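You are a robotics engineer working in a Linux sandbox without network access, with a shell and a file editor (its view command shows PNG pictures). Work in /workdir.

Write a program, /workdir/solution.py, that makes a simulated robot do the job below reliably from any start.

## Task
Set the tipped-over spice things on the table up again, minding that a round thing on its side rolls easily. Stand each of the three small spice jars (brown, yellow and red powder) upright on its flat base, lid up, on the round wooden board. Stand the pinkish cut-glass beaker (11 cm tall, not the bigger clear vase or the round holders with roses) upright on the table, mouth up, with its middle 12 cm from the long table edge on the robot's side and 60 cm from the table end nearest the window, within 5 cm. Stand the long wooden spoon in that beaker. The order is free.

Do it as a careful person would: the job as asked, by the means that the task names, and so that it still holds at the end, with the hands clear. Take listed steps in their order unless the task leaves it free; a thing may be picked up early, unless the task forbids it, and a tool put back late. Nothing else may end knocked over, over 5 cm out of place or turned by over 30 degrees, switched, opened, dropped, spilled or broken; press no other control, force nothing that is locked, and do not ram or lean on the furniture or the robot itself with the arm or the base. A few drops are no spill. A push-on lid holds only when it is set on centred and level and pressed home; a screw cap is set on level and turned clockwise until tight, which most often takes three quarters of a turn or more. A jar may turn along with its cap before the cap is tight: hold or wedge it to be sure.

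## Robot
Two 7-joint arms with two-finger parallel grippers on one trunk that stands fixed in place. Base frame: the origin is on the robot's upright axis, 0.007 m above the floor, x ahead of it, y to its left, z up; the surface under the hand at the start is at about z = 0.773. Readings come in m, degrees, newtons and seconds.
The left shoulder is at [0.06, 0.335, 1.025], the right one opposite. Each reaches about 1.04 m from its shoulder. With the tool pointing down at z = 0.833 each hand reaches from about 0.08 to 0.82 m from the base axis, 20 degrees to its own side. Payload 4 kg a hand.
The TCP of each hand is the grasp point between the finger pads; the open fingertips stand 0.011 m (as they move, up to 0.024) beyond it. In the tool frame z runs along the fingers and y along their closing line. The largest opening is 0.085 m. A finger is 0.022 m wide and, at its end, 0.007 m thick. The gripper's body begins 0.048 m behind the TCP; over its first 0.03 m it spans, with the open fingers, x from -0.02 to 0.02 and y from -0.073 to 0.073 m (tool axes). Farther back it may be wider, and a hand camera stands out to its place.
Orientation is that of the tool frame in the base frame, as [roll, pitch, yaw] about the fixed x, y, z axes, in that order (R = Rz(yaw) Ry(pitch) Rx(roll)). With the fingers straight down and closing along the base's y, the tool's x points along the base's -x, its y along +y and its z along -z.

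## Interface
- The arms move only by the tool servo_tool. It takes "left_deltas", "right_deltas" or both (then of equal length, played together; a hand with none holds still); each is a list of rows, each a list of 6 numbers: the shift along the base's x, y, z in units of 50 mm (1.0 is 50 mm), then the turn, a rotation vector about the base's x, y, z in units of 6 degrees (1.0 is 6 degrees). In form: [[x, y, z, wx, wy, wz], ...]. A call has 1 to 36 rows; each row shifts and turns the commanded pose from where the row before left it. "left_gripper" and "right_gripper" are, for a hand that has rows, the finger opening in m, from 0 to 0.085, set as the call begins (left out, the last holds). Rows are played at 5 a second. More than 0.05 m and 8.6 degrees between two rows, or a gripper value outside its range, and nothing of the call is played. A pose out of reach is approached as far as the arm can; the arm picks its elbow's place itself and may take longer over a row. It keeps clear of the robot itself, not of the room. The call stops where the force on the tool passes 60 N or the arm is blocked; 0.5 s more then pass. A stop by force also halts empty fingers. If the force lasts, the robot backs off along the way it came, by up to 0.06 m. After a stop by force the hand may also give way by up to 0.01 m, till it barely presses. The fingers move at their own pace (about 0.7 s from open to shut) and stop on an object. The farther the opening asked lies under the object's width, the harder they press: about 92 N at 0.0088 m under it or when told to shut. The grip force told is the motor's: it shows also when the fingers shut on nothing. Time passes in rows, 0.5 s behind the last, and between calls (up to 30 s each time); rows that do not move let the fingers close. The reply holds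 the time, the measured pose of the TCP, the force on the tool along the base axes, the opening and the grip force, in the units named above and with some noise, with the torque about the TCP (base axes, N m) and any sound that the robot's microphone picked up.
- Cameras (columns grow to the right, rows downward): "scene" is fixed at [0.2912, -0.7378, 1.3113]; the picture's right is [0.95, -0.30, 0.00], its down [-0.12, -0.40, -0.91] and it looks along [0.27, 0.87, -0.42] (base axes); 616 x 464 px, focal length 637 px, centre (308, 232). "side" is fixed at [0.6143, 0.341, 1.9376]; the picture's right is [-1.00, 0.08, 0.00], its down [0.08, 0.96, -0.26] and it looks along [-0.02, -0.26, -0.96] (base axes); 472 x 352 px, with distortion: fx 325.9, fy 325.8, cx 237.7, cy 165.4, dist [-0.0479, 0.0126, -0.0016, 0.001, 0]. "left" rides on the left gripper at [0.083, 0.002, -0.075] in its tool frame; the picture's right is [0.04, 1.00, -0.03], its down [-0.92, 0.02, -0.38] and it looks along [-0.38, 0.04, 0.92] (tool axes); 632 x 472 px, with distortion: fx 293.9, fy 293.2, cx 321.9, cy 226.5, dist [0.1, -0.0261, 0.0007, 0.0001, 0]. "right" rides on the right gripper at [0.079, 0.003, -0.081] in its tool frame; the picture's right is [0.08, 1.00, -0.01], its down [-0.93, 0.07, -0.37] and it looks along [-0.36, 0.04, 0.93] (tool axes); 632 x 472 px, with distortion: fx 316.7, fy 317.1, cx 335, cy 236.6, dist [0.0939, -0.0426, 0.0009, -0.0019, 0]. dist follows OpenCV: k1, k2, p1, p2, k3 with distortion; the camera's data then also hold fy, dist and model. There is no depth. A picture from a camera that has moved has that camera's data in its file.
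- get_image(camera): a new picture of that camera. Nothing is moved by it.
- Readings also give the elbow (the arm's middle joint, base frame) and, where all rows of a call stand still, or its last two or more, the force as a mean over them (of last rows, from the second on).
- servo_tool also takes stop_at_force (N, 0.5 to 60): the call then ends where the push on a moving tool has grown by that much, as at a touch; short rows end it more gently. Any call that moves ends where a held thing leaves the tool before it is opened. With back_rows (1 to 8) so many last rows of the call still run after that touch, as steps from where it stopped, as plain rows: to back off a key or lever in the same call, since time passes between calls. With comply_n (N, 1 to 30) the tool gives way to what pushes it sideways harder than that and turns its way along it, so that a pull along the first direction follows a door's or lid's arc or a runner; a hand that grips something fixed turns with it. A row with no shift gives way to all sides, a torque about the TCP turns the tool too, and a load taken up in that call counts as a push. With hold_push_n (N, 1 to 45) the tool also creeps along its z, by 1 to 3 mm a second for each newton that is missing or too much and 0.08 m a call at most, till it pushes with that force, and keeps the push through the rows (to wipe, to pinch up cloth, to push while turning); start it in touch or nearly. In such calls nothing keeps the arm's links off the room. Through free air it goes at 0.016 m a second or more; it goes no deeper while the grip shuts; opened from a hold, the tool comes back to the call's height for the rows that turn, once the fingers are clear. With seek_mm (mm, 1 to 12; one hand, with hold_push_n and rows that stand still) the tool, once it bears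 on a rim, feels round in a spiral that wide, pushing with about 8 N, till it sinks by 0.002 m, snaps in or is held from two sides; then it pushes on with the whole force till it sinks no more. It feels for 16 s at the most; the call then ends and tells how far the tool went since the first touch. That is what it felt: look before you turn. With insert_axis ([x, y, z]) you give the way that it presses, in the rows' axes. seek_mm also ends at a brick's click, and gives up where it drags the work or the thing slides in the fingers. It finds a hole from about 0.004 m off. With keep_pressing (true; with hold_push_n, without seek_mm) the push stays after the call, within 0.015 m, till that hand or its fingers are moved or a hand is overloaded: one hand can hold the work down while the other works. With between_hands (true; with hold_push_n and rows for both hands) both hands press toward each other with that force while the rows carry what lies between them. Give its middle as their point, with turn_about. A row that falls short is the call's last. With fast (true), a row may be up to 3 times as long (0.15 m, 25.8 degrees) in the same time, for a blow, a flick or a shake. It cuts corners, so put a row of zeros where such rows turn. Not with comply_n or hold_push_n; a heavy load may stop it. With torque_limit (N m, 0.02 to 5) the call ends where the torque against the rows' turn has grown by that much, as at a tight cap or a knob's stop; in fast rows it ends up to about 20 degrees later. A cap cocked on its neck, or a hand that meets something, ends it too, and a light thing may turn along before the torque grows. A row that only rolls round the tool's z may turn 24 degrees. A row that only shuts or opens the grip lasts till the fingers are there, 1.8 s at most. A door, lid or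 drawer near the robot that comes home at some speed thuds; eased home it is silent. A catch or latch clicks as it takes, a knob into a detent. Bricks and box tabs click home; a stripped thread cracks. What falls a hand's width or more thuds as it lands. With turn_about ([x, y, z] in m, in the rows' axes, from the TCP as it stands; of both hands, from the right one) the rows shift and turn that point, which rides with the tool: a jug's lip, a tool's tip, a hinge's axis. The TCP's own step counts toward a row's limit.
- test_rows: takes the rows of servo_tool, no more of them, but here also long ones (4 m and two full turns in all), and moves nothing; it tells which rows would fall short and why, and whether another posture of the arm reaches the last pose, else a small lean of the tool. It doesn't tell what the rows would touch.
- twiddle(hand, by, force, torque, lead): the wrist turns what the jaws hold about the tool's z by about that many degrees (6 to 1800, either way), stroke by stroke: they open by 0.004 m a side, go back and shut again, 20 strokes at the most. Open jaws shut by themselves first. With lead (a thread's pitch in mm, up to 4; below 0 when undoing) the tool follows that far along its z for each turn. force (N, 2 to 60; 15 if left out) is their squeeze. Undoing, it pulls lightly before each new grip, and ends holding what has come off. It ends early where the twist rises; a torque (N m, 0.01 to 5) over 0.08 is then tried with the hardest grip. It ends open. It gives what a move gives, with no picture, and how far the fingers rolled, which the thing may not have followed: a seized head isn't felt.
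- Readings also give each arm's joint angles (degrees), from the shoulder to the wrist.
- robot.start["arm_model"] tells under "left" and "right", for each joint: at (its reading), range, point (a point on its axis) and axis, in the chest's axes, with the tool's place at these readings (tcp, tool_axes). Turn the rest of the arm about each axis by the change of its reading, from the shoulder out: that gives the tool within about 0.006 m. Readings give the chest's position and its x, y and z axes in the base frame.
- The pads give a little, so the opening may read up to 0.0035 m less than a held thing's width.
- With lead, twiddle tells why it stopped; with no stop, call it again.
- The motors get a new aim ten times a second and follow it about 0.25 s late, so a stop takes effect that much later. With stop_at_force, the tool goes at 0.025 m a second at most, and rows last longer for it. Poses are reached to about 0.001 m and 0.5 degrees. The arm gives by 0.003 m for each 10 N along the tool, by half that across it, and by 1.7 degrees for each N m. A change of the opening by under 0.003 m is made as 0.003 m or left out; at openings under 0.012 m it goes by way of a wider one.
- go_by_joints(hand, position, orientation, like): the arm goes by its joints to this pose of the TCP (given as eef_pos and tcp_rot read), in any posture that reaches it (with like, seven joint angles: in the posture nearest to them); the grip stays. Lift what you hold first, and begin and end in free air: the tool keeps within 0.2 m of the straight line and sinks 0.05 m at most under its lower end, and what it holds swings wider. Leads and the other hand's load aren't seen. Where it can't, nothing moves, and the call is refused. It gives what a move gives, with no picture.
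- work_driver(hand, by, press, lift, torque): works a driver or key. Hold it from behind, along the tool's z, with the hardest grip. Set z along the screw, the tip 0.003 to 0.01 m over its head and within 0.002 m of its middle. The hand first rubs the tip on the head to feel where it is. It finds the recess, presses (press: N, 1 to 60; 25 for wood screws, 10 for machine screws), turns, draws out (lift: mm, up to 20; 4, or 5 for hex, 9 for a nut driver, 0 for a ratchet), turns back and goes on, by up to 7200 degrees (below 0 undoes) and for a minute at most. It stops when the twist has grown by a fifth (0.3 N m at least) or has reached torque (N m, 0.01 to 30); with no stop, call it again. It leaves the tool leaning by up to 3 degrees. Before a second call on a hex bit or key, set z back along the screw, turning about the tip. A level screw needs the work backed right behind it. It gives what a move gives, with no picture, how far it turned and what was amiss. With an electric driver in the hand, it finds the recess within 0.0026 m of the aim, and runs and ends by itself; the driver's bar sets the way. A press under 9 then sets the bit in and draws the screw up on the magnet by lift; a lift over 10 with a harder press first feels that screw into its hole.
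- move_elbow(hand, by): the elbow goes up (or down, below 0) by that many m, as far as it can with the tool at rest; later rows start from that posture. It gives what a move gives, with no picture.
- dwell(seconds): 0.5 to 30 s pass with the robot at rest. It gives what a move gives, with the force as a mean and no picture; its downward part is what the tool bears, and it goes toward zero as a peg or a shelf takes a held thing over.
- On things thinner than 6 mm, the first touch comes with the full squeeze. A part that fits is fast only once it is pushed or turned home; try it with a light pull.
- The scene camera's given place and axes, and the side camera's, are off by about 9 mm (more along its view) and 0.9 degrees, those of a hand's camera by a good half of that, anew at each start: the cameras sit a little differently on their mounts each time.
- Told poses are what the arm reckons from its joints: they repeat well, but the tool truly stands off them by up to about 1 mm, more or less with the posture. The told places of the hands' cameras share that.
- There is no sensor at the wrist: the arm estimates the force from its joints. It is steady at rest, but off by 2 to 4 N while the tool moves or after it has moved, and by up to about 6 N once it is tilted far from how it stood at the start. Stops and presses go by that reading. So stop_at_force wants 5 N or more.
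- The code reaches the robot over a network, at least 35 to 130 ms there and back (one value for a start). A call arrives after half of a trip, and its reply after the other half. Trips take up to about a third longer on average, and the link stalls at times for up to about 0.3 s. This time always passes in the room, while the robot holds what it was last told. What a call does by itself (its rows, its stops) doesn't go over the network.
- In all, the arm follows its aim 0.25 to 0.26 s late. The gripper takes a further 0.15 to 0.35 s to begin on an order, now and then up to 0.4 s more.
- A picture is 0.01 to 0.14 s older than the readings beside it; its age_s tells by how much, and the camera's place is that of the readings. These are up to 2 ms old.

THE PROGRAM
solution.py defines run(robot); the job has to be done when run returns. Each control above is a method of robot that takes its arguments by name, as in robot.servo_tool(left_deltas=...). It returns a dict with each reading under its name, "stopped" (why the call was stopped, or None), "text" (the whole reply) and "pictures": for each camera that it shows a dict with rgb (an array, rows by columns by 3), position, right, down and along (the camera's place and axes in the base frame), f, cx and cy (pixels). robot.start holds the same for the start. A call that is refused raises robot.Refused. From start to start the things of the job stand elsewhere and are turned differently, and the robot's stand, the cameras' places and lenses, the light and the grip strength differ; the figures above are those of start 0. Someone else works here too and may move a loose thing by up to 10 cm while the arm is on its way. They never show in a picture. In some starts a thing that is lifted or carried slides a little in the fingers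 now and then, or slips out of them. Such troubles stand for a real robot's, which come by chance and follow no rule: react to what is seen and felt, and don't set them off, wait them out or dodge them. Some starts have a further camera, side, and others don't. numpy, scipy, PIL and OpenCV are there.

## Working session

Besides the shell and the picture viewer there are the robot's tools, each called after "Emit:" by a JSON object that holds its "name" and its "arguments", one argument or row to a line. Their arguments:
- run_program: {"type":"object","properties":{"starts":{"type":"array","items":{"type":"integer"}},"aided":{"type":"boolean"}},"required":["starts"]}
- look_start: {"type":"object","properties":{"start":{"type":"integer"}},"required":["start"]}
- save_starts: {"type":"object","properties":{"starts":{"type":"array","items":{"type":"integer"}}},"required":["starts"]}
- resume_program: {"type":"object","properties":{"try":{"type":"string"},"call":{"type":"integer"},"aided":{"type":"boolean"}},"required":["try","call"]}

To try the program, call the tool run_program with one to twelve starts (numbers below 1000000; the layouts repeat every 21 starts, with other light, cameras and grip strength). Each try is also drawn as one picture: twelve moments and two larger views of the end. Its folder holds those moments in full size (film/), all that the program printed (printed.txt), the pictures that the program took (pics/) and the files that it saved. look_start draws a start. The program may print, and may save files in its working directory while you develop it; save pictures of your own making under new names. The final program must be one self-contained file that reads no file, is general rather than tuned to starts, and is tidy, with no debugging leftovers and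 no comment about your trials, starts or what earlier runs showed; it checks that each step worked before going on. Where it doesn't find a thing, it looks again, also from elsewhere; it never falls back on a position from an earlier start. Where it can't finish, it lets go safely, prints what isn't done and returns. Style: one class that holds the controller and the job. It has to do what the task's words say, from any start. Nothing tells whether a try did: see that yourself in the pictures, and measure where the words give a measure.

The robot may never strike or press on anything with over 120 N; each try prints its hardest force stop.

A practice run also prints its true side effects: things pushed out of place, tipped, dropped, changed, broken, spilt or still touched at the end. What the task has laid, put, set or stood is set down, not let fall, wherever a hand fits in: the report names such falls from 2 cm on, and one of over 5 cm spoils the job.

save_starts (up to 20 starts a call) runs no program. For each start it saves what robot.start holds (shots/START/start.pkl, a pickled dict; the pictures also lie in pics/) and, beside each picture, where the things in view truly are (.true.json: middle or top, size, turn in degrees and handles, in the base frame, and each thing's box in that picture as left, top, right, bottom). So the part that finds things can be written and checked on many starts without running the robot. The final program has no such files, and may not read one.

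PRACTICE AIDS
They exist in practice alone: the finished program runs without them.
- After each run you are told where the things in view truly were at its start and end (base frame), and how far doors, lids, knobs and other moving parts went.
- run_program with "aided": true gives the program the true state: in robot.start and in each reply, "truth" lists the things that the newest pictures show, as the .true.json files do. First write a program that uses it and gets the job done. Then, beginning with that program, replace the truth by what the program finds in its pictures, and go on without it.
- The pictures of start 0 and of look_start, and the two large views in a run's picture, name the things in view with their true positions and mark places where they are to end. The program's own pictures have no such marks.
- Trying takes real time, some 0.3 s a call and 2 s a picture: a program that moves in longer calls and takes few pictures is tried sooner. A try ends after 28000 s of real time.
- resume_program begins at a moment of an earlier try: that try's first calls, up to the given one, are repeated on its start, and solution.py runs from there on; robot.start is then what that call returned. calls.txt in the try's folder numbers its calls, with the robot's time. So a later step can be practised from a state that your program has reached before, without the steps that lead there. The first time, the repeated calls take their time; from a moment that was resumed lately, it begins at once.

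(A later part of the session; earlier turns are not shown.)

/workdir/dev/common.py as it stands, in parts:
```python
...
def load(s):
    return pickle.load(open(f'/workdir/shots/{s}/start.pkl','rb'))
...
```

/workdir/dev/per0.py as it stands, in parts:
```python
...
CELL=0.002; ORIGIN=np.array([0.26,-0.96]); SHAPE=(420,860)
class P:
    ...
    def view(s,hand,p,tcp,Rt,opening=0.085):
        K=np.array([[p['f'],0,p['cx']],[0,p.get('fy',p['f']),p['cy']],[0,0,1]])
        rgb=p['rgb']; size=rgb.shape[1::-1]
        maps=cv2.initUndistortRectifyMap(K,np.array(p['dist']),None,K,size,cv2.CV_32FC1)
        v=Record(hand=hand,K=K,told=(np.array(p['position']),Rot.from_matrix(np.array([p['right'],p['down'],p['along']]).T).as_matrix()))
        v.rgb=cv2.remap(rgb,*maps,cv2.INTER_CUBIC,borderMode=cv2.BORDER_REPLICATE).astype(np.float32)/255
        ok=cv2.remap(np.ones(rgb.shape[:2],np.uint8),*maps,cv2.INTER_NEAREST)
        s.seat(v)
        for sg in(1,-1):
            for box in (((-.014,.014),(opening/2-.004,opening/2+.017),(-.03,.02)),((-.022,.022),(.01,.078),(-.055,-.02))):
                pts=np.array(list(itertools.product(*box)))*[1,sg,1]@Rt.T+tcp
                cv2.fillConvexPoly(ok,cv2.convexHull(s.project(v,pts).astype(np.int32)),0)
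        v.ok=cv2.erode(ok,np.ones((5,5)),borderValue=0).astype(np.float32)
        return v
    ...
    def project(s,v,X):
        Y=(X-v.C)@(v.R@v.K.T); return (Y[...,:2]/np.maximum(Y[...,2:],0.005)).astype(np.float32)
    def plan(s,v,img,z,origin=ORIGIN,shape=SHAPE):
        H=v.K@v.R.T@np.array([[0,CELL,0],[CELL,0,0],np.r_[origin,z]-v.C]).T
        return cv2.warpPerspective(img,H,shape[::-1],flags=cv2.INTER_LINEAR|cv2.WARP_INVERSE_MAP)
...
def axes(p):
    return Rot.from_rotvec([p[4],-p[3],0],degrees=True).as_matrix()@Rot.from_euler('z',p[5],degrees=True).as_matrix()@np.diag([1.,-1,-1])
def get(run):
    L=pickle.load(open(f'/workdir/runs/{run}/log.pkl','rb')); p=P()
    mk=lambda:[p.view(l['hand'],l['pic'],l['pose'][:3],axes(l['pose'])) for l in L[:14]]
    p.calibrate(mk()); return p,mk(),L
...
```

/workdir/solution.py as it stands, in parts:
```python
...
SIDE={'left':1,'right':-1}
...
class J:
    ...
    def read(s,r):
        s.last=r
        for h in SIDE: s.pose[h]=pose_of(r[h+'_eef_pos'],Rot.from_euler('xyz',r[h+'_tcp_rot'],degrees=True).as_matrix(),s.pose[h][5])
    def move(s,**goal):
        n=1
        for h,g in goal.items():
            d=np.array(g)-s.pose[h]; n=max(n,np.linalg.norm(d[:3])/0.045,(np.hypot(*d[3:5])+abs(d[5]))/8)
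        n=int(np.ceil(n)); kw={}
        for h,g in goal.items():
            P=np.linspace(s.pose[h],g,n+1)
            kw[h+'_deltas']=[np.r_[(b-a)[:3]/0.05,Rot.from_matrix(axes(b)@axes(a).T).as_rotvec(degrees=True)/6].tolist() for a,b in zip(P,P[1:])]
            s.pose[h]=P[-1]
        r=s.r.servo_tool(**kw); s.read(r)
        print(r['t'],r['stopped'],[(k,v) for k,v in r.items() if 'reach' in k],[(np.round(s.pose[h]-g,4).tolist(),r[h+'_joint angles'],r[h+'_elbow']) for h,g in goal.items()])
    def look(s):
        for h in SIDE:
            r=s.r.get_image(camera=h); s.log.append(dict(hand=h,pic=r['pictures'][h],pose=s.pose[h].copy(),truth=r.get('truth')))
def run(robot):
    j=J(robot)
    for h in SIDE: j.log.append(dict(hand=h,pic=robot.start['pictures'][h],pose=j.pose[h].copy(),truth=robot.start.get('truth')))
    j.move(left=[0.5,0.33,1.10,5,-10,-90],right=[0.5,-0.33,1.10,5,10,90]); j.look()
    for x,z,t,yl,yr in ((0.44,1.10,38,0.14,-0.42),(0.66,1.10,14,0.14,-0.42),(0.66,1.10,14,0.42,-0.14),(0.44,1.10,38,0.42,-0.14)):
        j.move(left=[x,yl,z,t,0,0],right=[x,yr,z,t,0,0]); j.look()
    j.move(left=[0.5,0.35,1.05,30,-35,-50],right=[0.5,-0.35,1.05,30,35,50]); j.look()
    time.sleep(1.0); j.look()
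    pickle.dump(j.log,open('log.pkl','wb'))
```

View /workdir/dev/m.png

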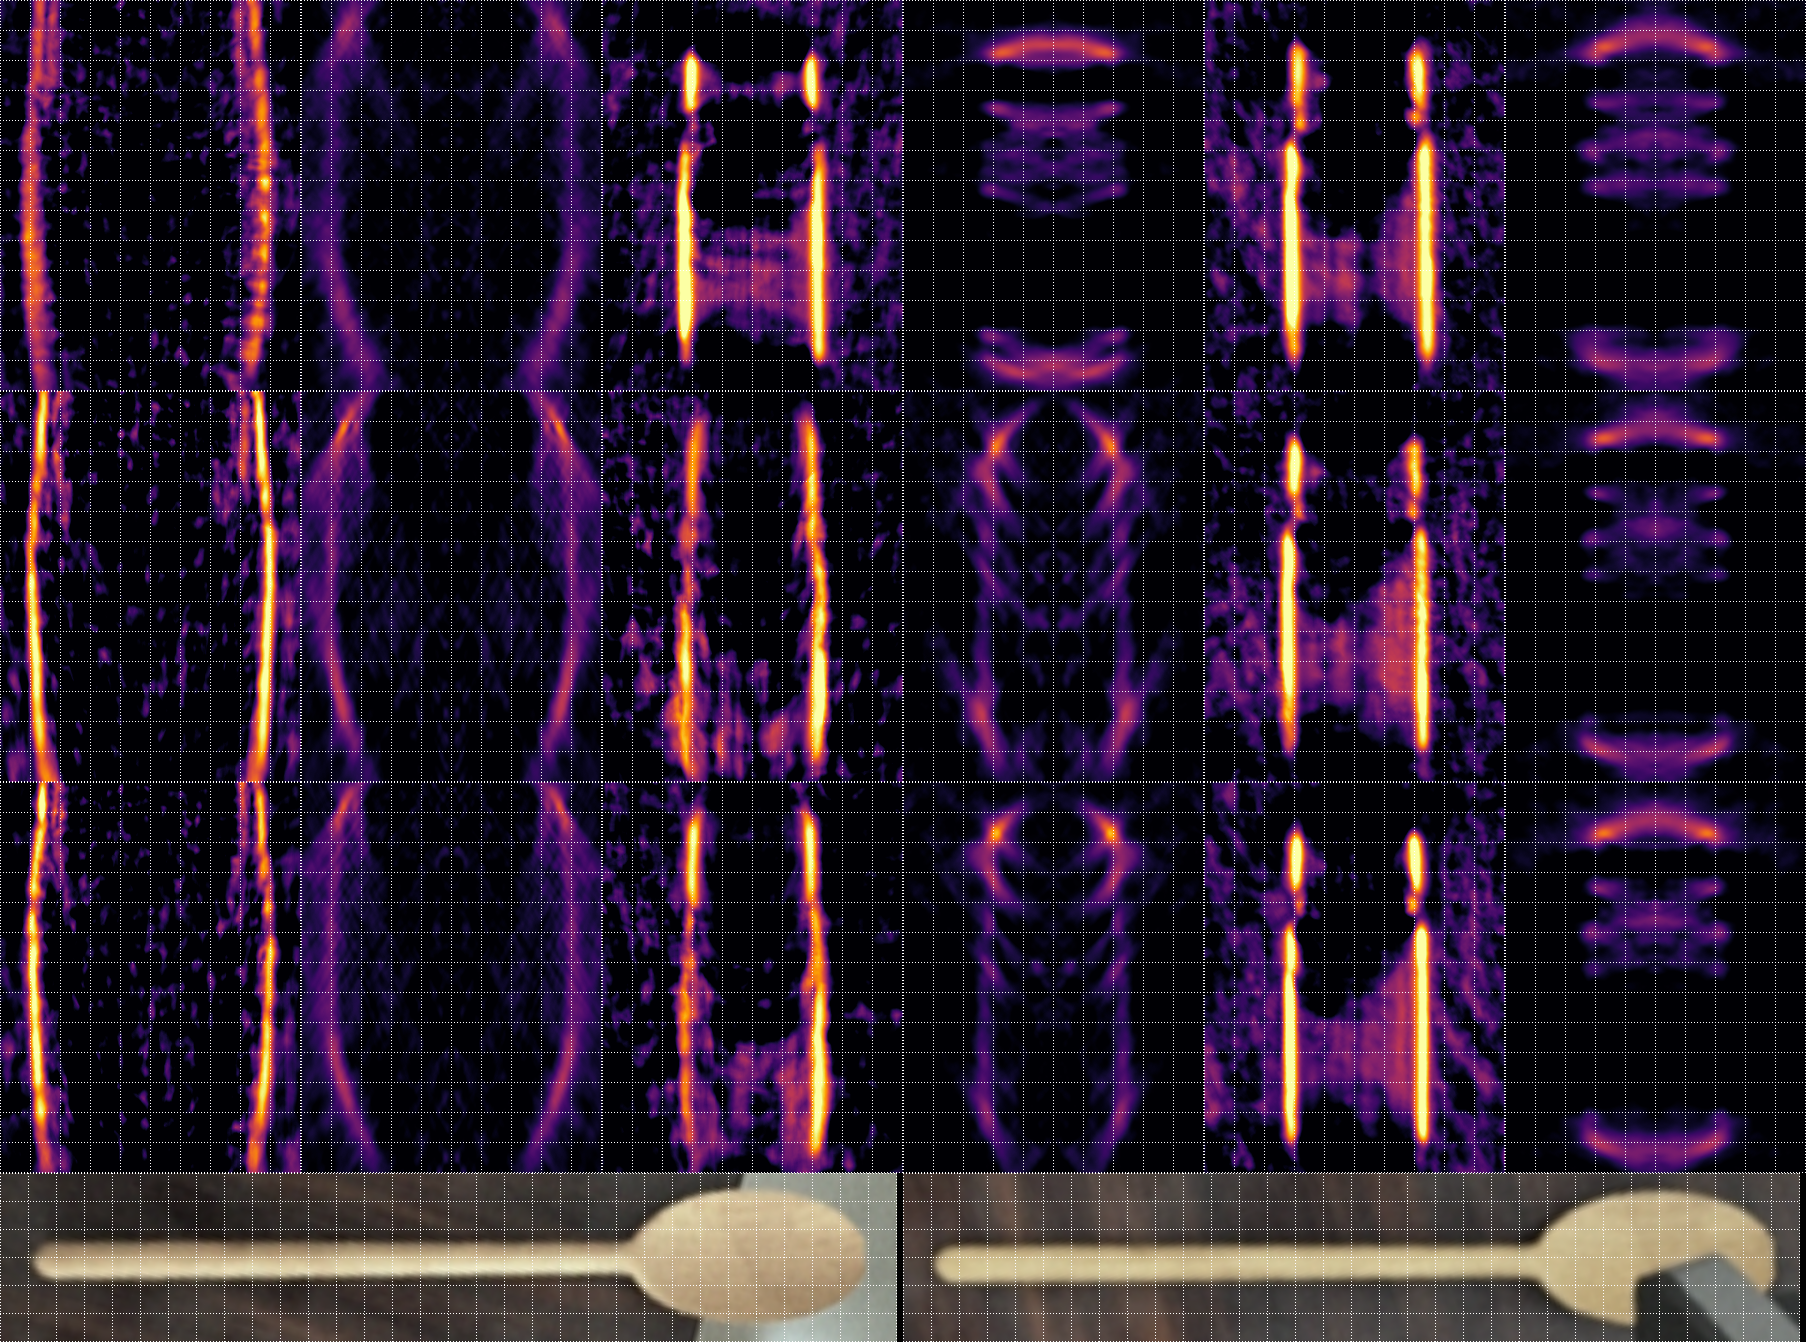

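```bash
cd /workdir; ls . dev runs; cat > dev/cov.py <<'E'
from per0 import *
L=pickle.load(open('/workdir/runs/004_start4/log.pkl','rb'))
p=P(); p.z=0.778
def fake(l,pose):
    R0=axes(l['pose']); R1=axes(pose); T=R1@R0.T; q=dict(l['pic'])
    q['position']=pose[:3]+T@(q['position']-l['pose'][:3])
    for k in('right','down','along'): q[k]=T@q[k]
    return p.view(l['hand'],q,pose[:3],R1)
S=[(0.36,0.17,1.15,32,0,0),(0.62,0.16,1.15,20,-5,0),(0.62,0.42,1.13,14,-14,-60),(0.42,0.52,1.15,18,-14,-70)]
V=[]
for s in S:
    s=np.array(s); V+=[fake(L[4],s),fake(L[5],s*[1,-1,1,1,-1,-1])]
    w=s[:3]-0.31*axes(s)[:,2]; print(w.round(2),np.linalg.norm(w-[0.06,0.335,1.025]).round(2))
rows=[]
for h in (0,0.1):
    n=sum(p.plan(v,v.ok,p.z+h) for v in V); im=cv2.applyColorMap((n*31).astype(np.uint8),cv2.COLORMAP_TURBO)
    for x in np.arange(0.3,1.1,0.1):
        for y in np.arange(-0.9,0.75,0.1):
            i,j=((np.array([x,y])-ORIGIN)/CELL).astype(int); cv2.putText(im,str(int(round(n[i,j]))),(j-5,i+5),0,0.5,(255,255,255),1)
    rows.append(im)
cv2.imwrite('/workdir/dev/m.png',np.vstack(rows))
E
cd dev; python3 cov.py
```

```text
.:
dev
pics
runs
shots
solution.py
start0

dev:
ba.py
common.py
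m.png
m_scene0.png
m_scene1.png
m_side0.png
m_side1.png
per0.py
prof.py

runs:
003_start0
004_start0
004_start13
004_start19
004_start4
[0.2  0.17 1.41] 0.44
[0.51 0.19 1.44] 0.63
[0.55 0.49 1.42] 0.65
[0.33 0.59 1.44] 0.55
```

View /workdir/dev/m.png

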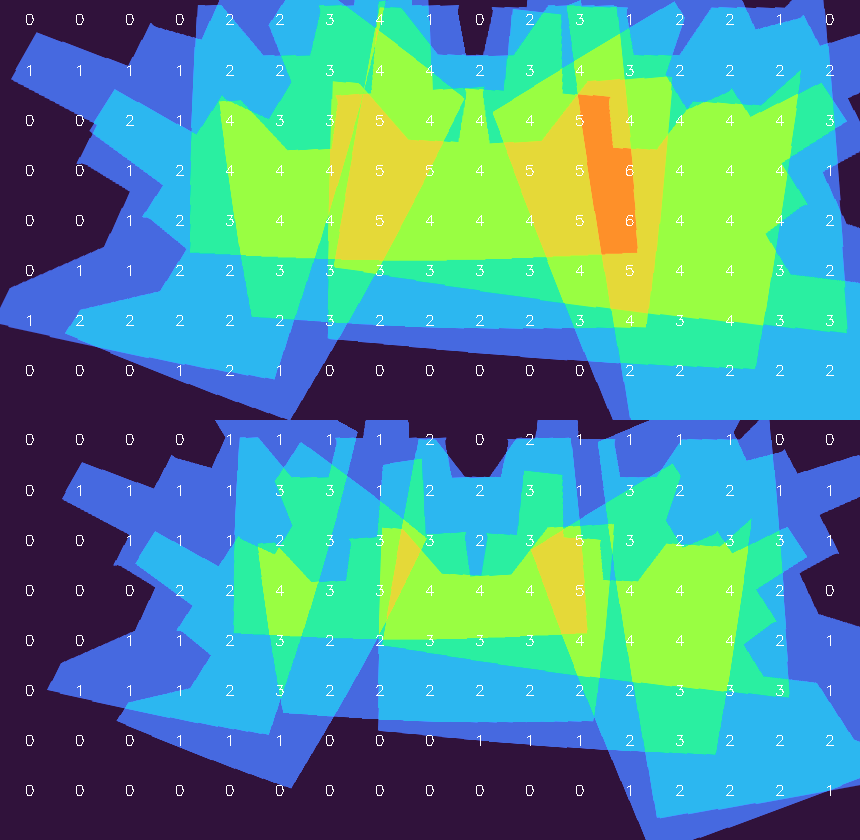

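```bash
cd /workdir; python3 - <<'E'
s=open('solution.py').read()
i=s.index('def run(robot)')
s=s[:i]+'''def run(robot):
    j=J(robot)
    for h in SIDE: j.log.append(dict(hand=h,pic=robot.start['pictures'][h],pose=j.pose[h].copy(),truth=robot.start.get('truth')))
    for s in [(0.45,0.42,1.12,22,-35,-70),(0.64,0.38,1.13,18,-32,-60),(0.64,0.16,1.15,28,-5,-10),(0.38,0.17,1.15,40,0,0),(0.43,0.50,1.15,26,0,-10)]:
        s=np.array(s); j.move(left=s,right=s*[1,-1,1,1,-1,-1]); j.look()
    pickle.dump(j.log,open('log.pkl','wb'))
'''
s=s.replace("for a,b in zip(P,P[1:])]","for a,b in zip(P,P[1:])]+[[0]*6]*2")
a=s.index("        print(r['t']"); b=s.index("    def look")
s=s[:a]+"        print(r['t'],r['stopped'],[(k,v) for k,v in r.items() if 'reach' in k],[(r[h+'_joint angles'],r[h+'_elbow']) for h in goal],file=open('dbg.txt','a'))\n"+s[b:]
open('solution.py','w').write(s)
E
```

```text
(no output)
```

Emit:
{"name": "run_program", "arguments": {
  "starts": [0,1,3,5,8,11,15,16,17,19],
  "aided": true
}}

```text
start 0: the program ran to its end; ended at 16 s after 15 calls; force stops 0; side effects: none; picture: runs/005_start0/film.png
truly, at the start (base frame, m): cumin jar middle [0.677, 0.045, 0.847], turned -87.0 degrees; round wooden board middle [0.836, 0.054, 0.786], turned -88.0 degrees; turmeric jar middle [0.626, -0.112, 0.795], turned -50.0 degrees; paprika jar middle [0.568, 0.135, 0.795], turned -106.0 degrees; cut glass beaker middle [0.652, -0.226, 0.827], turned -84.0 degrees; table front strip top [0.506, 0.027, 0.773], turned -88.0 degrees; wooden spoon middle [0.458, 0.433, 0.781], turned 166.0 degrees; lid middle [0.525, 0.147, 0.795], turned -106.0 degrees; lid middle [0.677, 0.045, 0.891], turned -87.0 degrees; lid middle [0.503, -0.35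, 0.88], turned 113.0 degrees
truly, at the end (base frame, m): cumin jar middle [0.677, 0.045, 0.847], turned -87.0 degrees; round wooden board middle [0.836, 0.054, 0.786], turned -88.0 degrees; turmeric jar middle [0.626, -0.112, 0.795], turned -50.0 degrees; paprika jar middle [0.568, 0.135, 0.795], turned -106.0 degrees; cut glass beaker middle [0.652, -0.226, 0.827], turned -84.0 degrees; table front strip top [0.506, 0.027, 0.773], turned -88.0 degrees; wooden spoon middle [0.458, 0.433, 0.781], turned 166.0 degrees; lid middle [0.503, -0.35, 0.88], turned 113.0 degrees; tumbler middle [0.472, 0.595, 0.82], turned -51.0 degrees; masala tin middle [0.503, -0.35, 0.829], turned 113.0 degrees; kitchen scale tare button middle [0.632, 0.611, 0.792], slid to -0.0 (shut 0.0, open 0.002); steel snack bowl middle [0.671, 0.491, 0.795], turned -126.0 degrees
truly, parts that move: kitchen scale tare button slides from 0 (shut) to 2 (open) mm: -0 at the start, -0 to -0 on the way, -0 at the end

start 1: the program ran to its end; ended at 17 s after 15 calls; force stops 0; side effects: none; picture: runs/005_start1/film.png
truly, at the start (base frame, m): cumin jar middle [0.622, 0.072, 0.802], turned -76.0 degrees; round wooden board middle [0.877, 0.102, 0.793], turned -85.0 degrees; turmeric jar middle [0.691, -0.087, 0.802], turned 132.0 degrees; paprika jar middle [0.706, 0.177, 0.832], turned 96.0 degrees; cut glass beaker middle [0.715, -0.192, 0.835], turned -82.0 degrees; table front strip top [0.549, 0.059, 0.781], turned -85.0 degrees; wooden spoon middle [0.494, 0.451, 0.788], turned 10.0 degrees; lid middle [0.523, 0.277, 0.888], turned 65.0 degrees; masala tin middle [0.523, 0.277, 0.837], turned 65.0 degrees; lid middle [0.706, 0.177, 0.877], turned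 96.0 degrees; lid middle [0.579, 0.061, 0.802], turned -76.0 degrees
truly, at the end (base frame, m): cumin jar middle [0.622, 0.072, 0.802], turned -76.0 degrees; round wooden board middle [0.877, 0.102, 0.793], turned -85.0 degrees; turmeric jar middle [0.691, -0.087, 0.802], turned 132.0 degrees; paprika jar middle [0.706, 0.177, 0.832], turned 96.0 degrees; cut glass beaker middle [0.715, -0.192, 0.835], turned -82.0 degrees; table front strip top [0.549, 0.059, 0.781], turned -85.0 degrees; wooden spoon middle [0.494, 0.451, 0.788], turned 10.0 degrees; lid middle [0.523, 0.277, 0.888], turned 65.0 degrees; masala tin middle [0.523, 0.277, 0.837], turned 65.0 degrees; steel snack bowl middle [0.691, 0.539, 0.801], turned -128.0 degrees

start 3: the program ran to its end; ended at 7 s after 15 calls; force stops 0; side effects: none; picture: runs/005_start3/film.png
truly, at the start (base frame, m): cumin jar middle [0.479, -0.056, 0.801], turned -79.0 degrees; round wooden board middle [0.832, -0.062, 0.793], turned -93.0 degrees; turmeric jar middle [0.604, -0.183, 0.801], turned -53.0 degrees; paprika jar middle [0.672, 0.033, 0.831], turned 67.0 degrees; cut glass beaker middle [0.627, -0.312, 0.835], turned -108.0 degrees; table front strip top [0.501, -0.058, 0.78], turned -93.0 degrees; wooden spoon middle [0.519, 0.141, 0.788], turned -133.0 degrees; lid middle [0.517, -0.445, 0.887], turned 177.0 degrees; masala tin middle [0.517, -0.445, 0.836], turned 177.0 degrees; lid middle [0.568, -0.209, 0.801], turned -53.0 degrees; lid middle [0.526, 0.367, 0.887], turned -134.0 degrees; lid middle [0.435, -0.065, 0.8], turned -79.0 degrees; lid middle [0.672, 0.033, 0.876], turned 67.0 degrees
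truly, at the end (base frame, m): cumin jar middle [0.479, -0.056, 0.801], turned -79.0 degrees; round wooden board middle [0.832, -0.062, 0.793], turned -93.0 degrees; turmeric jar middle [0.604, -0.183, 0.801], turned -53.0 degrees; paprika jar middle [0.672, 0.033, 0.831], turned 67.0 degrees; cut glass beaker middle [0.627, -0.312, 0.835], turned -108.0 degrees; table front strip top [0.501, -0.058, 0.78], turned -93.0 degrees; wooden spoon middle [0.519, 0.141, 0.788], turned -133.0 degrees; lid middle [0.517, -0.445, 0.887], turned 177.0 degrees; lid middle [0.526, 0.367, 0.887], turned -134.0 degrees; masala tin middle [0.517, -0.445, 0.836], turned 177.0 degrees; masala tin middle [0.526, 0.367, 0.836], turned -134.0 degrees; lid middle [0.568, -0.209, 0.801], turned -53.0 degrees; steel snack bowl middle [0.674, 0.362, 0.801], turned -67.0 degrees; lid middle [0.672, 0.033, 0.876], turned 67.0 degrees

start 5: the program ran to its end; ended at 16 s after 15 calls; force stops 0; side effects: none; picture: runs/005_start5/film.png
truly, at the start (base frame, m): cumin jar middle [0.618, 0.023, 0.795], turned 107.0 degrees; round wooden board middle [0.897, 0.089, 0.786], turned -87.0 degrees; turmeric jar middle [0.678, -0.099, 0.795], turned -46.0 degrees; paprika jar middle [0.631, 0.208, 0.795], turned -107.0 degrees; cut glass beaker middle [0.716, -0.191, 0.829], turned -81.0 degrees; table front strip top [0.568, 0.056, 0.774], turned -87.0 degrees; wooden spoon middle [0.534, 0.246, 0.781], turned 130.0 degrees; lid middle [0.588, 0.221, 0.794], turned -107.0 degrees; lid middle [0.566, -0.372, 0.881], turned -94.0 degrees; lid middle [0.575, 0.01, 0.795], turned 107.0 degrees
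truly, at the end (base frame, m): cumin jar middle [0.618, 0.023, 0.795], turned 107.0 degrees; round wooden board middle [0.897, 0.089, 0.786], turned -87.0 degrees; turmeric jar middle [0.678, -0.099, 0.795], turned -46.0 degrees; paprika jar middle [0.631, 0.208, 0.795], turned -107.0 degrees; cut glass beaker middle [0.716, -0.191, 0.829], turned -81.0 degrees; table front strip top [0.568, 0.056, 0.774], turned -87.0 degrees; wooden spoon middle [0.534, 0.246, 0.781], turned 130.0 degrees; lid middle [0.566, -0.372, 0.881], turned -94.0 degrees; mug middle [0.513, 0.546, 0.821], turned -96.0 degrees; masala tin middle [0.566, -0.372, 0.83], turned -94.0 degrees

start 8: the program ran to its end; ended at 17 s after 15 calls; force stops 0; side effects: none; picture: runs/005_start8/film.png
truly, at the start (base frame, m): cumin jar middle [0.566, 0.06, 0.795], turned -75.0 degrees; round wooden board middle [0.827, 0.104, 0.787], turned -84.0 degrees; turmeric jar middle [0.608, -0.09, 0.795], turned -51.0 degrees; paprika jar middle [0.653, 0.171, 0.826], turned 50.0 degrees; cut glass beaker middle [0.663, -0.178, 0.83], turned -87.0 degrees; table front strip top [0.5, 0.052, 0.774], turned -84.0 degrees; wooden spoon middle [0.408, 0.288, 0.782], turned 69.0 degrees; lid middle [0.653, 0.171, 0.87], turned 50.0 degrees; lid middle [0.523, 0.049, 0.795], turned -75.0 degrees; lid middle [0.522, -0.324, 0.882], turned 21.0 degrees; masala tin middle [0.522, -0.324, 0.831], turned 21.0 degrees; lid middle [0.573, -0.118, 0.795], turned -51.0 degrees
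truly, at the end (base frame, m): cumin jar middle [0.566, 0.06, 0.795], turned -75.0 degrees; round wooden board middle [0.827, 0.104, 0.787], turned -84.0 degrees; turmeric jar middle [0.608, -0.09, 0.795], turned -51.0 degrees; paprika jar middle [0.653, 0.171, 0.826], turned 50.0 degrees; cut glass beaker middle [0.663, -0.178, 0.83], turned -87.0 degrees; table front strip top [0.5, 0.052, 0.774], turned -84.0 degrees; wooden spoon middle [0.408, 0.288, 0.782], turned 69.0 degrees; lid middle [0.409, 0.596, 0.882], turned -175.0 degrees; lid middle [0.522, -0.324, 0.882], turned 21.0 degrees; masala tin middle [0.409, 0.596, 0.831], turned -175.0 degrees; masala tin middle [0.522, -0.324, 0.831], turned 21.0 degrees; kitchen scale tare button middle [0.552, 0.626, 0.793], slid to -0.0 (shut 0.0, open 0.002); steel snack bowl middle [0.628, 0.53, 0.796], turned -122.0 degrees
truly, parts that move: kitchen scale tare button slides from 0 (shut) to 2 (open) mm: -0 at the start, -0 to -0 on the way, -0 at the end

start 11: the program ran to its end; ended at 15 s after 15 calls; force stops 0; side effects: none; picture: runs/005_start11/film.png
truly, at the start (base frame, m): cumin jar middle [0.6, -0.088, 0.809], turned 85.0 degrees; round wooden board middle [0.839, -0.065, 0.801], turned -96.0 degrees; turmeric jar middle [0.631, -0.216, 0.809], turned 121.0 degrees; paprika jar middle [0.685, 0.04, 0.839], turned 96.0 degrees; cut glass beaker middle [0.616, -0.302, 0.842], turned -78.0 degrees; table front strip top [0.508, -0.048, 0.788], turned -96.0 degrees; wooden spoon middle [0.637, 0.111, 0.796], turned 87.0 degrees; lid middle [0.685, 0.04, 0.884], turned 96.0 degrees; lid middle [0.556, -0.084, 0.809], turned 85.0 degrees; lid middle [0.593, -0.239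, 0.809], turned 121.0 degrees
truly, at the end (base frame, m): cumin jar middle [0.6, -0.088, 0.809], turned 85.0 degrees; round wooden board middle [0.839, -0.065, 0.801], turned -96.0 degrees; turmeric jar middle [0.631, -0.216, 0.809], turned 121.0 degrees; paprika jar middle [0.685, 0.04, 0.839], turned 96.0 degrees; cut glass beaker middle [0.616, -0.302, 0.842], turned -78.0 degrees; table front strip top [0.508, -0.048, 0.788], turned -96.0 degrees; wooden spoon middle [0.637, 0.111, 0.796], turned 87.0 degrees; kitchen scale tare button middle [0.697, 0.548, 0.807], slid to -0.0 (shut 0.0, open 0.002); spoon middle [0.657, -0.478, 0.796], turned -19.0 degrees
truly, parts that move: kitchen scale tare button slides from 0 (shut) to 2 (open) mm: -0 at the start, -0 to -0 on the way, -0 at the end

start 15: the program ran to its end; ended at 15 s after 15 calls; force stops 0; side effects: none; picture: runs/005_start15/film.png
truly, at the start (base frame, m): cumin jar middle [0.588, 0.102, 0.803], turned -81.0 degrees; round wooden board middle [0.893, 0.141, 0.794], turned -85.0 degrees; turmeric jar middle [0.631, -0.087, 0.803], turned -47.0 degrees; paprika jar middle [0.616, 0.253, 0.803], turned -112.0 degrees; cut glass beaker middle [0.727, -0.146, 0.837], turned -68.0 degrees; table front strip top [0.565, 0.096, 0.782], turned -85.0 degrees; wooden spoon middle [0.541, 0.181, 0.79], turned -10.0 degrees; tumbler middle [0.531, -0.289, 0.831], turned -41.0 degrees; lid middle [0.544, 0.095, 0.802], turned -81.0 degrees; lid middle [0.598, -0.117, 0.802], turned -47.0 degrees; lid middle [0.575, 0.269, 0.803], turned -112.0 degrees; lid middle [0.564, 0.446, 0.889], turned -131.0 degrees; masala tin middle [0.564, 0.446, 0.838], turned -131.0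 degrees
truly, at the end (base frame, m): cumin jar middle [0.588, 0.102, 0.803], turned -81.0 degrees; round wooden board middle [0.893, 0.141, 0.794], turned -85.0 degrees; turmeric jar middle [0.631, -0.087, 0.803], turned -47.0 degrees; paprika jar middle [0.616, 0.253, 0.803], turned -112.0 degrees; cut glass beaker middle [0.727, -0.146, 0.837], turned -68.0 degrees; table front strip top [0.565, 0.096, 0.782], turned -85.0 degrees; wooden spoon middle [0.541, 0.181, 0.79], turned -10.0 degrees; lid middle [0.564, 0.446, 0.889], turned -131.0 degrees; masala tin middle [0.564, 0.446, 0.838], turned -131.0 degrees; tumbler middle [0.531, -0.289, 0.831], turned -41.0 degrees; lid middle [0.575, 0.269, 0.803], turned -112.0 degrees; steel snack bowl middle [0.686, 0.577, 0.803], turned -130.0 degrees

start 16: the program ran to its end; ended at 17 s after 15 calls; force stops 0; side effects: none; picture: runs/005_start16/film.png
truly, at the start (base frame, m): cumin jar middle [0.585, 0.049, 0.794], turned -73.0 degrees; round wooden board middle [0.853, 0.115, 0.786], turned -84.0 degrees; turmeric jar middle [0.644, -0.074, 0.794], turned -47.0 degrees; paprika jar middle [0.68, 0.186, 0.824], turned -177.0 degrees; cut glass beaker middle [0.693, -0.172, 0.827], turned -87.0 degrees; table front strip top [0.527, 0.063, 0.773], turned -84.0 degrees; wooden spoon middle [0.471, 0.179, 0.781], turned 71.0 degrees; lid middle [0.43, 0.456, 0.88], turned 63.0 degrees; lid middle [0.68, 0.186, 0.869], turned -177.0 degrees; lid middle [0.542, 0.036, 0.794], turned -73.0 degrees; masala tin middle [0.43, 0.456, 0.829], turned 63.0 degrees; lid middle [0.607, -0.329, 0.88], turned -167.0 degrees
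truly, at the end (base frame, m): cumin jar middle [0.585, 0.049, 0.794], turned -73.0 degrees; round wooden board middle [0.853, 0.115, 0.786], turned -84.0 degrees; turmeric jar middle [0.644, -0.074, 0.794], turned -47.0 degrees; paprika jar middle [0.68, 0.186, 0.824], turned -177.0 degrees; cut glass beaker middle [0.693, -0.172, 0.827], turned -87.0 degrees; table front strip top [0.527, 0.063, 0.773], turned -84.0 degrees; wooden spoon middle [0.471, 0.179, 0.781], turned 71.0 degrees; lid middle [0.43, 0.456, 0.88], turned 63.0 degrees; masala tin middle [0.43, 0.456, 0.829], turned 63.0 degrees; lid middle [0.607, -0.329, 0.88], turned -167.0 degrees; masala tin middle [0.607, -0.329, 0.829], turned -167.0 degrees; steel snack bowl middle [0.657, 0.531, 0.793], turned -119.0 degrees; kitchen scale tare button middle [0.633, 0.654, 0.792], slid to -0.0 (shut 0.0, open 0.002)
truly, parts that move: kitchen scale tare button slides from 0 (shut) to 2 (open) mm: -0 at the start, -0 to -0 on the way, -0 at the end

start 17: the program ran to its end; ended at 16 s after 15 calls; force stops 0; side effects: none; picture: runs/005_start17/film.png
truly, at the start (base frame, m): cumin jar middle [0.553, 0.028, 0.797], turned -80.0 degrees; round wooden board middle [0.853, -0.003, 0.789], turned -92.0 degrees; turmeric jar middle [0.631, -0.153, 0.797], turned -54.0 degrees; paprika jar middle [0.545, 0.107, 0.797], turned 76.0 degrees; cut glass beaker middle [0.648, -0.26, 0.832], turned -103.0 degrees; table front strip top [0.522, -0.008, 0.776], turned -92.0 degrees; wooden spoon middle [0.488, 0.4, 0.784], turned -2.0 degrees; lid middle [0.594, -0.179, 0.796], turned -54.0 degrees; lid middle [0.502, 0.118, 0.797], turned 76.0 degrees; lid middle [0.509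, 0.02, 0.797], turned -80.0 degrees
truly, at the end (base frame, m): cumin jar middle [0.553, 0.028, 0.797], turned -80.0 degrees; round wooden board middle [0.853, -0.003, 0.789], turned -92.0 degrees; turmeric jar middle [0.631, -0.153, 0.797], turned -54.0 degrees; paprika jar middle [0.545, 0.107, 0.797], turned 76.0 degrees; cut glass beaker middle [0.648, -0.26, 0.832], turned -103.0 degrees; table front strip top [0.522, -0.008, 0.776], turned -92.0 degrees; wooden spoon middle [0.488, 0.4, 0.784], turned -2.0 degrees; lid middle [0.519, 0.634, 0.883], turned -163.0 degrees; masala tin middle [0.519, 0.634, 0.832], turned -163.0 degrees; kitchen scale tare button middle [0.654, 0.622, 0.795], slid to -0.0 (shut 0.0, open 0.002)
truly, parts that move: kitchen scale tare button slides from 0 (shut) to 2 (open) mm: -0 at the start, -0 to -0 on the way, -0 at the end

start 19: the program ran to its end; ended at 17 s after 15 calls; force stops 0; side effects: none; picture: runs/005_start19/film.png
truly, at the start (base frame, m): cumin jar middle [0.656, -0.042, 0.822], turned 74.0 degrees; round wooden board middle [0.831, -0.027, 0.783], turned -90.0 degrees; turmeric jar middle [0.676, -0.13, 0.822], turned 68.0 degrees; paprika jar middle [0.68, 0.088, 0.822], turned -150.0 degrees; cut glass beaker middle [0.645, -0.285, 0.827], turned -97.0 degrees; table front strip top [0.5, -0.044, 0.77], turned -90.0 degrees; wooden spoon middle [0.503, 0.296, 0.778], turned -56.0 degrees; lid middle [0.656, -0.042, 0.866], turned 74.0 degrees; lid middle [0.68, 0.088, 0.866], turned -150.0 degrees
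truly, at the end (base frame, m): cumin jar middle [0.656, -0.042, 0.822], turned 74.0 degrees; round wooden board middle [0.831, -0.027, 0.783], turned -90.0 degrees; turmeric jar middle [0.676, -0.13, 0.822], turned 68.0 degrees; paprika jar middle [0.68, 0.088, 0.822], turned -150.0 degrees; cut glass beaker middle [0.645, -0.285, 0.827], turned -97.0 degrees; table front strip top [0.5, -0.044, 0.77], turned -90.0 degrees; wooden spoon middle [0.503, 0.296, 0.778], turned -56.0 degrees; lid middle [0.443, 0.588, 0.877], turned -105.0 degrees; masala tin middle [0.443, 0.588, 0.827], turned -105.0 degrees; kitchen scale tare button middle [0.669, 0.533, 0.789], slid to -0.0 (shut 0.0, open 0.002); steel snack bowl middle [0.677, 0.4, 0.792], turned -79.0 degrees
truly, parts that move: kitchen scale tare button slides from 0 (shut) to 2 (open) mm: -0 at the start, -0 to -0 on the way, -0 at the end
```

```bash
cd /workdir; cat runs/005_start0/dbg.txt; grep -h reach runs/005*/dbg.txt | cut -c1-250
```

```text
4.8 None [] [([-38.0, 11.0, 6.3, 94.8, -41.4, 86.1, 121.6], [0.1208, 0.3839, 1.4378]), ([-14.0, 12.2, 36.2, 95.4, -45.9, 90.9, 126.7], [0.1479, -0.3588, 1.4349])]
6.8 None [] [([-21.7, 31.3, 3.5, 59.8, -38.6, 86.4, 86.6], [0.2619, 0.416, 1.3841]), ([-6.9, 32.7, 32.9, 61.0, -53.8, 93.9, 93.6], [0.288, -0.364, 1.3769])]
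9.9 None [] [([29.3, 19.8, 16.8, 70.8, -3.5, 61.5, -4.1], [0.1879, 0.2639, 1.42]), ([50.6, 24.5, 53.6, 71.5, -24.5, 65.0, 10.2], [0.1798, -0.197, 1.4061])]
12.9 None [] [([45.9, -15.3, -4.3, 112.9, 33.4, 59.2, -62.1], [-0.0141, 0.4138, 1.43]), ([87.6, -18.4, 23.6, 114.0, 46.1, 69.1, -75.5], [0.06, -0.4599, 1.4249])]
15.6 None [] [([64.2, -28.6, 63.9, 97.7, 25.8, 69.3, 9.3], [-0.0181, 0.5111, 1.3971]), ([87.8, -50.9, 49.8, 97.5, 53.7, 92.0, -18.5], [0.0549, -0.6528, 1.2939])]
3.0 None [('right hand out of reach, approached as far as the arm can', 'row 12 (row 12: joint 6, 7 at its end (1 is at the shoulder); short by 0.004 m and 6.0 degrees)')] [([1.6, -2.5, 18.8, 96.5, -24.8, 79.9, 130.9], [0.044, 0.3359, 1.4451]), ([33.
3.8 None [('right hand out of reach, approached as far as the arm can', 'row 1 (row 1: joint 6, 7 at its end (1 is at the shoulder); short by 0.022 m and 6.0 degrees)')] [([0.5, 1.3, 20.0, 93.4, -27.2, 80.6, 127.9], [0.072, 0.3362, 1.445]), ([33.1, 3
4.7 None [('right hand out of reach, approached as far as the arm can', 'row 1 (row 1: joint 6, 7 at its end (1 is at the shoulder); short by 0.019 m and 6.0 degrees)')] [([2.0, 1.6, 18.8, 93.0, -26.6, 78.2, 119.5], [0.0739, 0.335, 1.445]), ([33.3, 3
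5.6 None [('right hand out of reach, approached as far as the arm can', 'row 1 (row 1: joint 6, 7 at its end (1 is at the shoulder); short by 0.011 m and 5.0 degrees)')] [([3.2, -0.4, 17.5, 95.0, -25.1, 75.3, 112.4], [0.0591, 0.3359, 1.4459]), ([33.7
6.5 None [('right hand out of reach, approached as far as the arm can', 'row 1 (row 1: joint 6, 7 at its end (1 is at the shoulder); short by 0.006 m and 5.0 degrees)')] [([2.7, -0.8, 18.0, 94.9, -23.9, 75.3, 107.8], [0.0571, 0.336, 1.4462]), ([33.4,
```

```bash
cd /workdir; head -c 420 runs/005_start3/dbg.txt | tail -c 170; echo; python3 -c "
import sys; sys.path.insert(0,'dev')
from common import *
print([(load(s)['left_joint angles'][6],load(s)['right_joint angles'][6]) for s in range(23)])"
cat > dev/col.py <<'E'
from per0 import *
for st in (0,1,5,8,11,15,16,17,19):
    p,V,L=get(f'005_start{st}'); T={}
    for l in L:
        for t in l['truth']: T[t['name']+(str(t['centre']) if t['name']=='lid' else '')]=t
    for h in('left','right'):
        W=[v for v in V if v.hand==h]
        px=np.vstack([v.rgb[::3,::3][v.ok[::3,::3]>0] for v in W]); g=np.ones(3)
        for sat in (0.3,0.15):
            q=px*g; m=(q.min(1)>(1-sat)*q.max(1))&(px.max(1)<0.98); b=px[m]; b=b[b.mean(1)>np.percentile(b.mean(1),80)]
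            g=np.median(b,0); g=g.mean()/g
        def col(X):
            out=[]
            for v in W[1:]:
                u=p.project(v,np.atleast_2d(X))[None]; ok=cv2.remap(v.ok,u,None,0)[0]>0
                out+=list(cv2.remap(v.rgb,u,None,1)[0][ok]*g)
            if not out: return '---------'
            c=cv2.cvtColor(np.median(out,0).astype(np.float32)[None,None],cv2.COLOR_RGB2HSV)[0,0]; return '%2d,%2d,%3d'%((c[0]+60)%360-60,c[1]*100,c[2]*100)
        o=[]
        for n in ('cumin jar','paprika jar','turmeric jar'):
            c=np.array(T[n]['centre']); y=np.radians(T[n]['yaw']+90); a=np.array([np.cos(y),np.sin(y),0]); a*=-np.sign(a[0])
            if T[n]['tilt']<10: a=np.array([0,0,1.])
            o+=[n[0]+'L',col(c+a*0.045),'b',col(c+a*0.012)]
        y=np.radians(T['wooden spoon']['yaw'])
        print(st,h[0],g.round(2),*o,'brd',col(np.array(T['round wooden board']['centre'])+[[-.11,0,.01],[-.08,.08,.01],[-.08,-.08,.01]]),'sp',col(np.array(T['wooden spoon']['centre'])+[.1*np.cos(y),.1*np.sin(y),0]),'tab',col(np.array(T['table front strip']['top'])+[[0,y,0] for y in np.arange(-.4,.4,.02)]))
E
cd dev; python3 col.py
```

```text
0, 38.0, 112.0, 91.8, -55.2, 117.7, -175.5], [0.289, -0.1979, 1.3531])]
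3.8 None [('right hand out of reach, approached as far as the arm can', 'row 1 (row 1: joint 6, 7 
[(155.0, 144.0), (152.1, 148.6), (147.5, 150.8), (142.5, -151.2), (142.6, 152.2), (141.7, 143.6), (144.8, 147.4), (150.8, 150.8), (148.6, 147.2), (141.4, 144.4), (139.0, 131.7), (143.6, 136.0), (142.4, 153.1), (141.8, 147.0), (135.9, 143.2), (154.1, 148.6), (154.3, 147.9), (141.0, 145.7), (145.2, 151.8), (140.2, 148.2), (152.0, 148.1), (148.8, 143.8), (148.0, 143.8)]
0 l [0.99 0.97 1.04] cL 51,56, 92 b 41,52, 62 pL 48,56, 85 b  5,49, 55 tL 22,52, 76 b 38, 9, 76 brd 22,63, 49 sp 28,28, 68 tab -2,10, 27
0 r [0.92 1.03 1.06] cL 52,58, 87 b 38,41, 58 pL 74,25, 92 b  8,39, 79 tL 27,63, 81 b 38,61, 81 brd 20,60, 45 sp --------- tab 20,23, 23
1 l [0.96 1.01 1.03] cL 55,42, 95 b 35,43, 70 pL 50,62, 93 b 44,62, 84 tL 23,37, 88 b 22, 1, 92 brd 22,67, 47 sp 36,33, 80 tab 23,25, 24
1 r [0.95 1.01 1.05] cL 46,66, 89 b 31,48, 54 pL 50,65, 93 b 25,66, 62 tL 23,69, 85 b 31,66, 75 brd 19,61, 47 sp --------- tab  5,15, 20
5 l [0.97 0.98 1.06] cL 54,48, 87 b 36,19, 76 pL 58,56, 91 b 16,59, 72 tL 26,47, 80 b 172, 2, 88 brd 27,64, 55 sp 37,32, 89 tab 23,24, 29
5 r [0.97 1.02 1.01] cL 57,30, 88 b 35,42, 70 pL 67,15, 88 b  7,22, 85 tL 31,57, 86 b 41,55, 84 brd 24,61, 52 sp 33,29, 73 tab 19,19, 23
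8 l [0.96 0.95 1.1 ] cL 54,35, 90 b 38,37, 63 pL 52,59, 84 b 50,58, 76 tL 25,50, 59 b -37, 2, 81 brd 20,58, 42 sp 38,29, 74 tab 16,23, 19
8 r [1.03 0.96 1.02] cL 47,58, 80 b 34,39, 49 pL 46,58, 82 b 16,53, 40 tL 24,69, 62 b 33,58, 59 brd 16,51, 41 sp --------- tab 27,13, 20
11 l [0.97 1.05 0.98] cL 48,62, 89 b 43,38, 58 pL 50,69, 90 b 37,71, 72 tL 21,60, 57 b 36,28, 79 brd 21,61, 51 sp 29,32, 80 tab  7,17, 25
11 r [0.93 1.04 1.03] cL 60,42, 92 b 38,32, 74 pL 52,62, 90 b 42,52, 82 tL 29,66, 91 b 42,63, 75 brd 20,53, 51 sp 27,28, 76 tab  0,10, 23
15 l [0.97 1.01 1.02] cL 51,67, 79 b 38,46, 51 pL 50,67, 80 b 10,58, 59 tL 24,56, 61 b 194, 0, 76 brd 19,59, 45 sp 34,37, 65 tab 32,23, 28
15 r [0.98 0.99 1.04] cL 56,43, 92 b 36,44, 66 pL --------- b 11,63, 75 tL 29,70, 86 b 39,65, 83 brd 12,50, 47 sp 28,30, 62 tab  3,13, 21
16 l [0.99 0.99 1.02] cL 48,52, 90 b 31,19, 76 pL 47,65, 88 b 40,61, 77 tL 20,54, 84 b  3, 1, 89 brd 15,54, 47 sp 36,36, 88 tab  5,16, 24
16 r [0.95 0.99 1.06] cL 47,60, 95 b 32,45, 61 pL 46,65, 90 b 18,53, 60 tL 22,70, 83 b 30,61, 72 brd 15,51, 48 sp 34,38, 86 tab -6,12, 22
17 l [1.   0.96 1.04] cL 52,54, 91 b 39,47, 68 pL 52,62, 90 b 14,63, 67 tL 26,55, 82 b 31,13, 91 brd 23,63, 53 sp 37,36, 79 tab 17,18, 26
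17 r [0.97 0.99 1.04] cL 52,68, 83 b 37,50, 55 pL 51,58, 80 b 12,28, 70 tL 27,76, 75 b 36,73, 73 brd 20,59, 47 sp --------- tab 15,16, 21
19 l [0.96 1.02 1.02] cL 59,55, 96 b 47,49, 78 pL 53,63, 95 b 48,59, 79 tL 31,69, 92 b 29,61, 74 brd 24,61, 57 sp 41,29, 94 tab 12,11, 29
19 r [0.95 1.05 1.  ] cL 55,64, 93 b 43,55, 70 pL 52,68, 90 b 31,64, 56 tL 30,73, 89 b 27,72, 76 brd 20,56, 52 sp 38,31, 88 tab  3,11, 22
```

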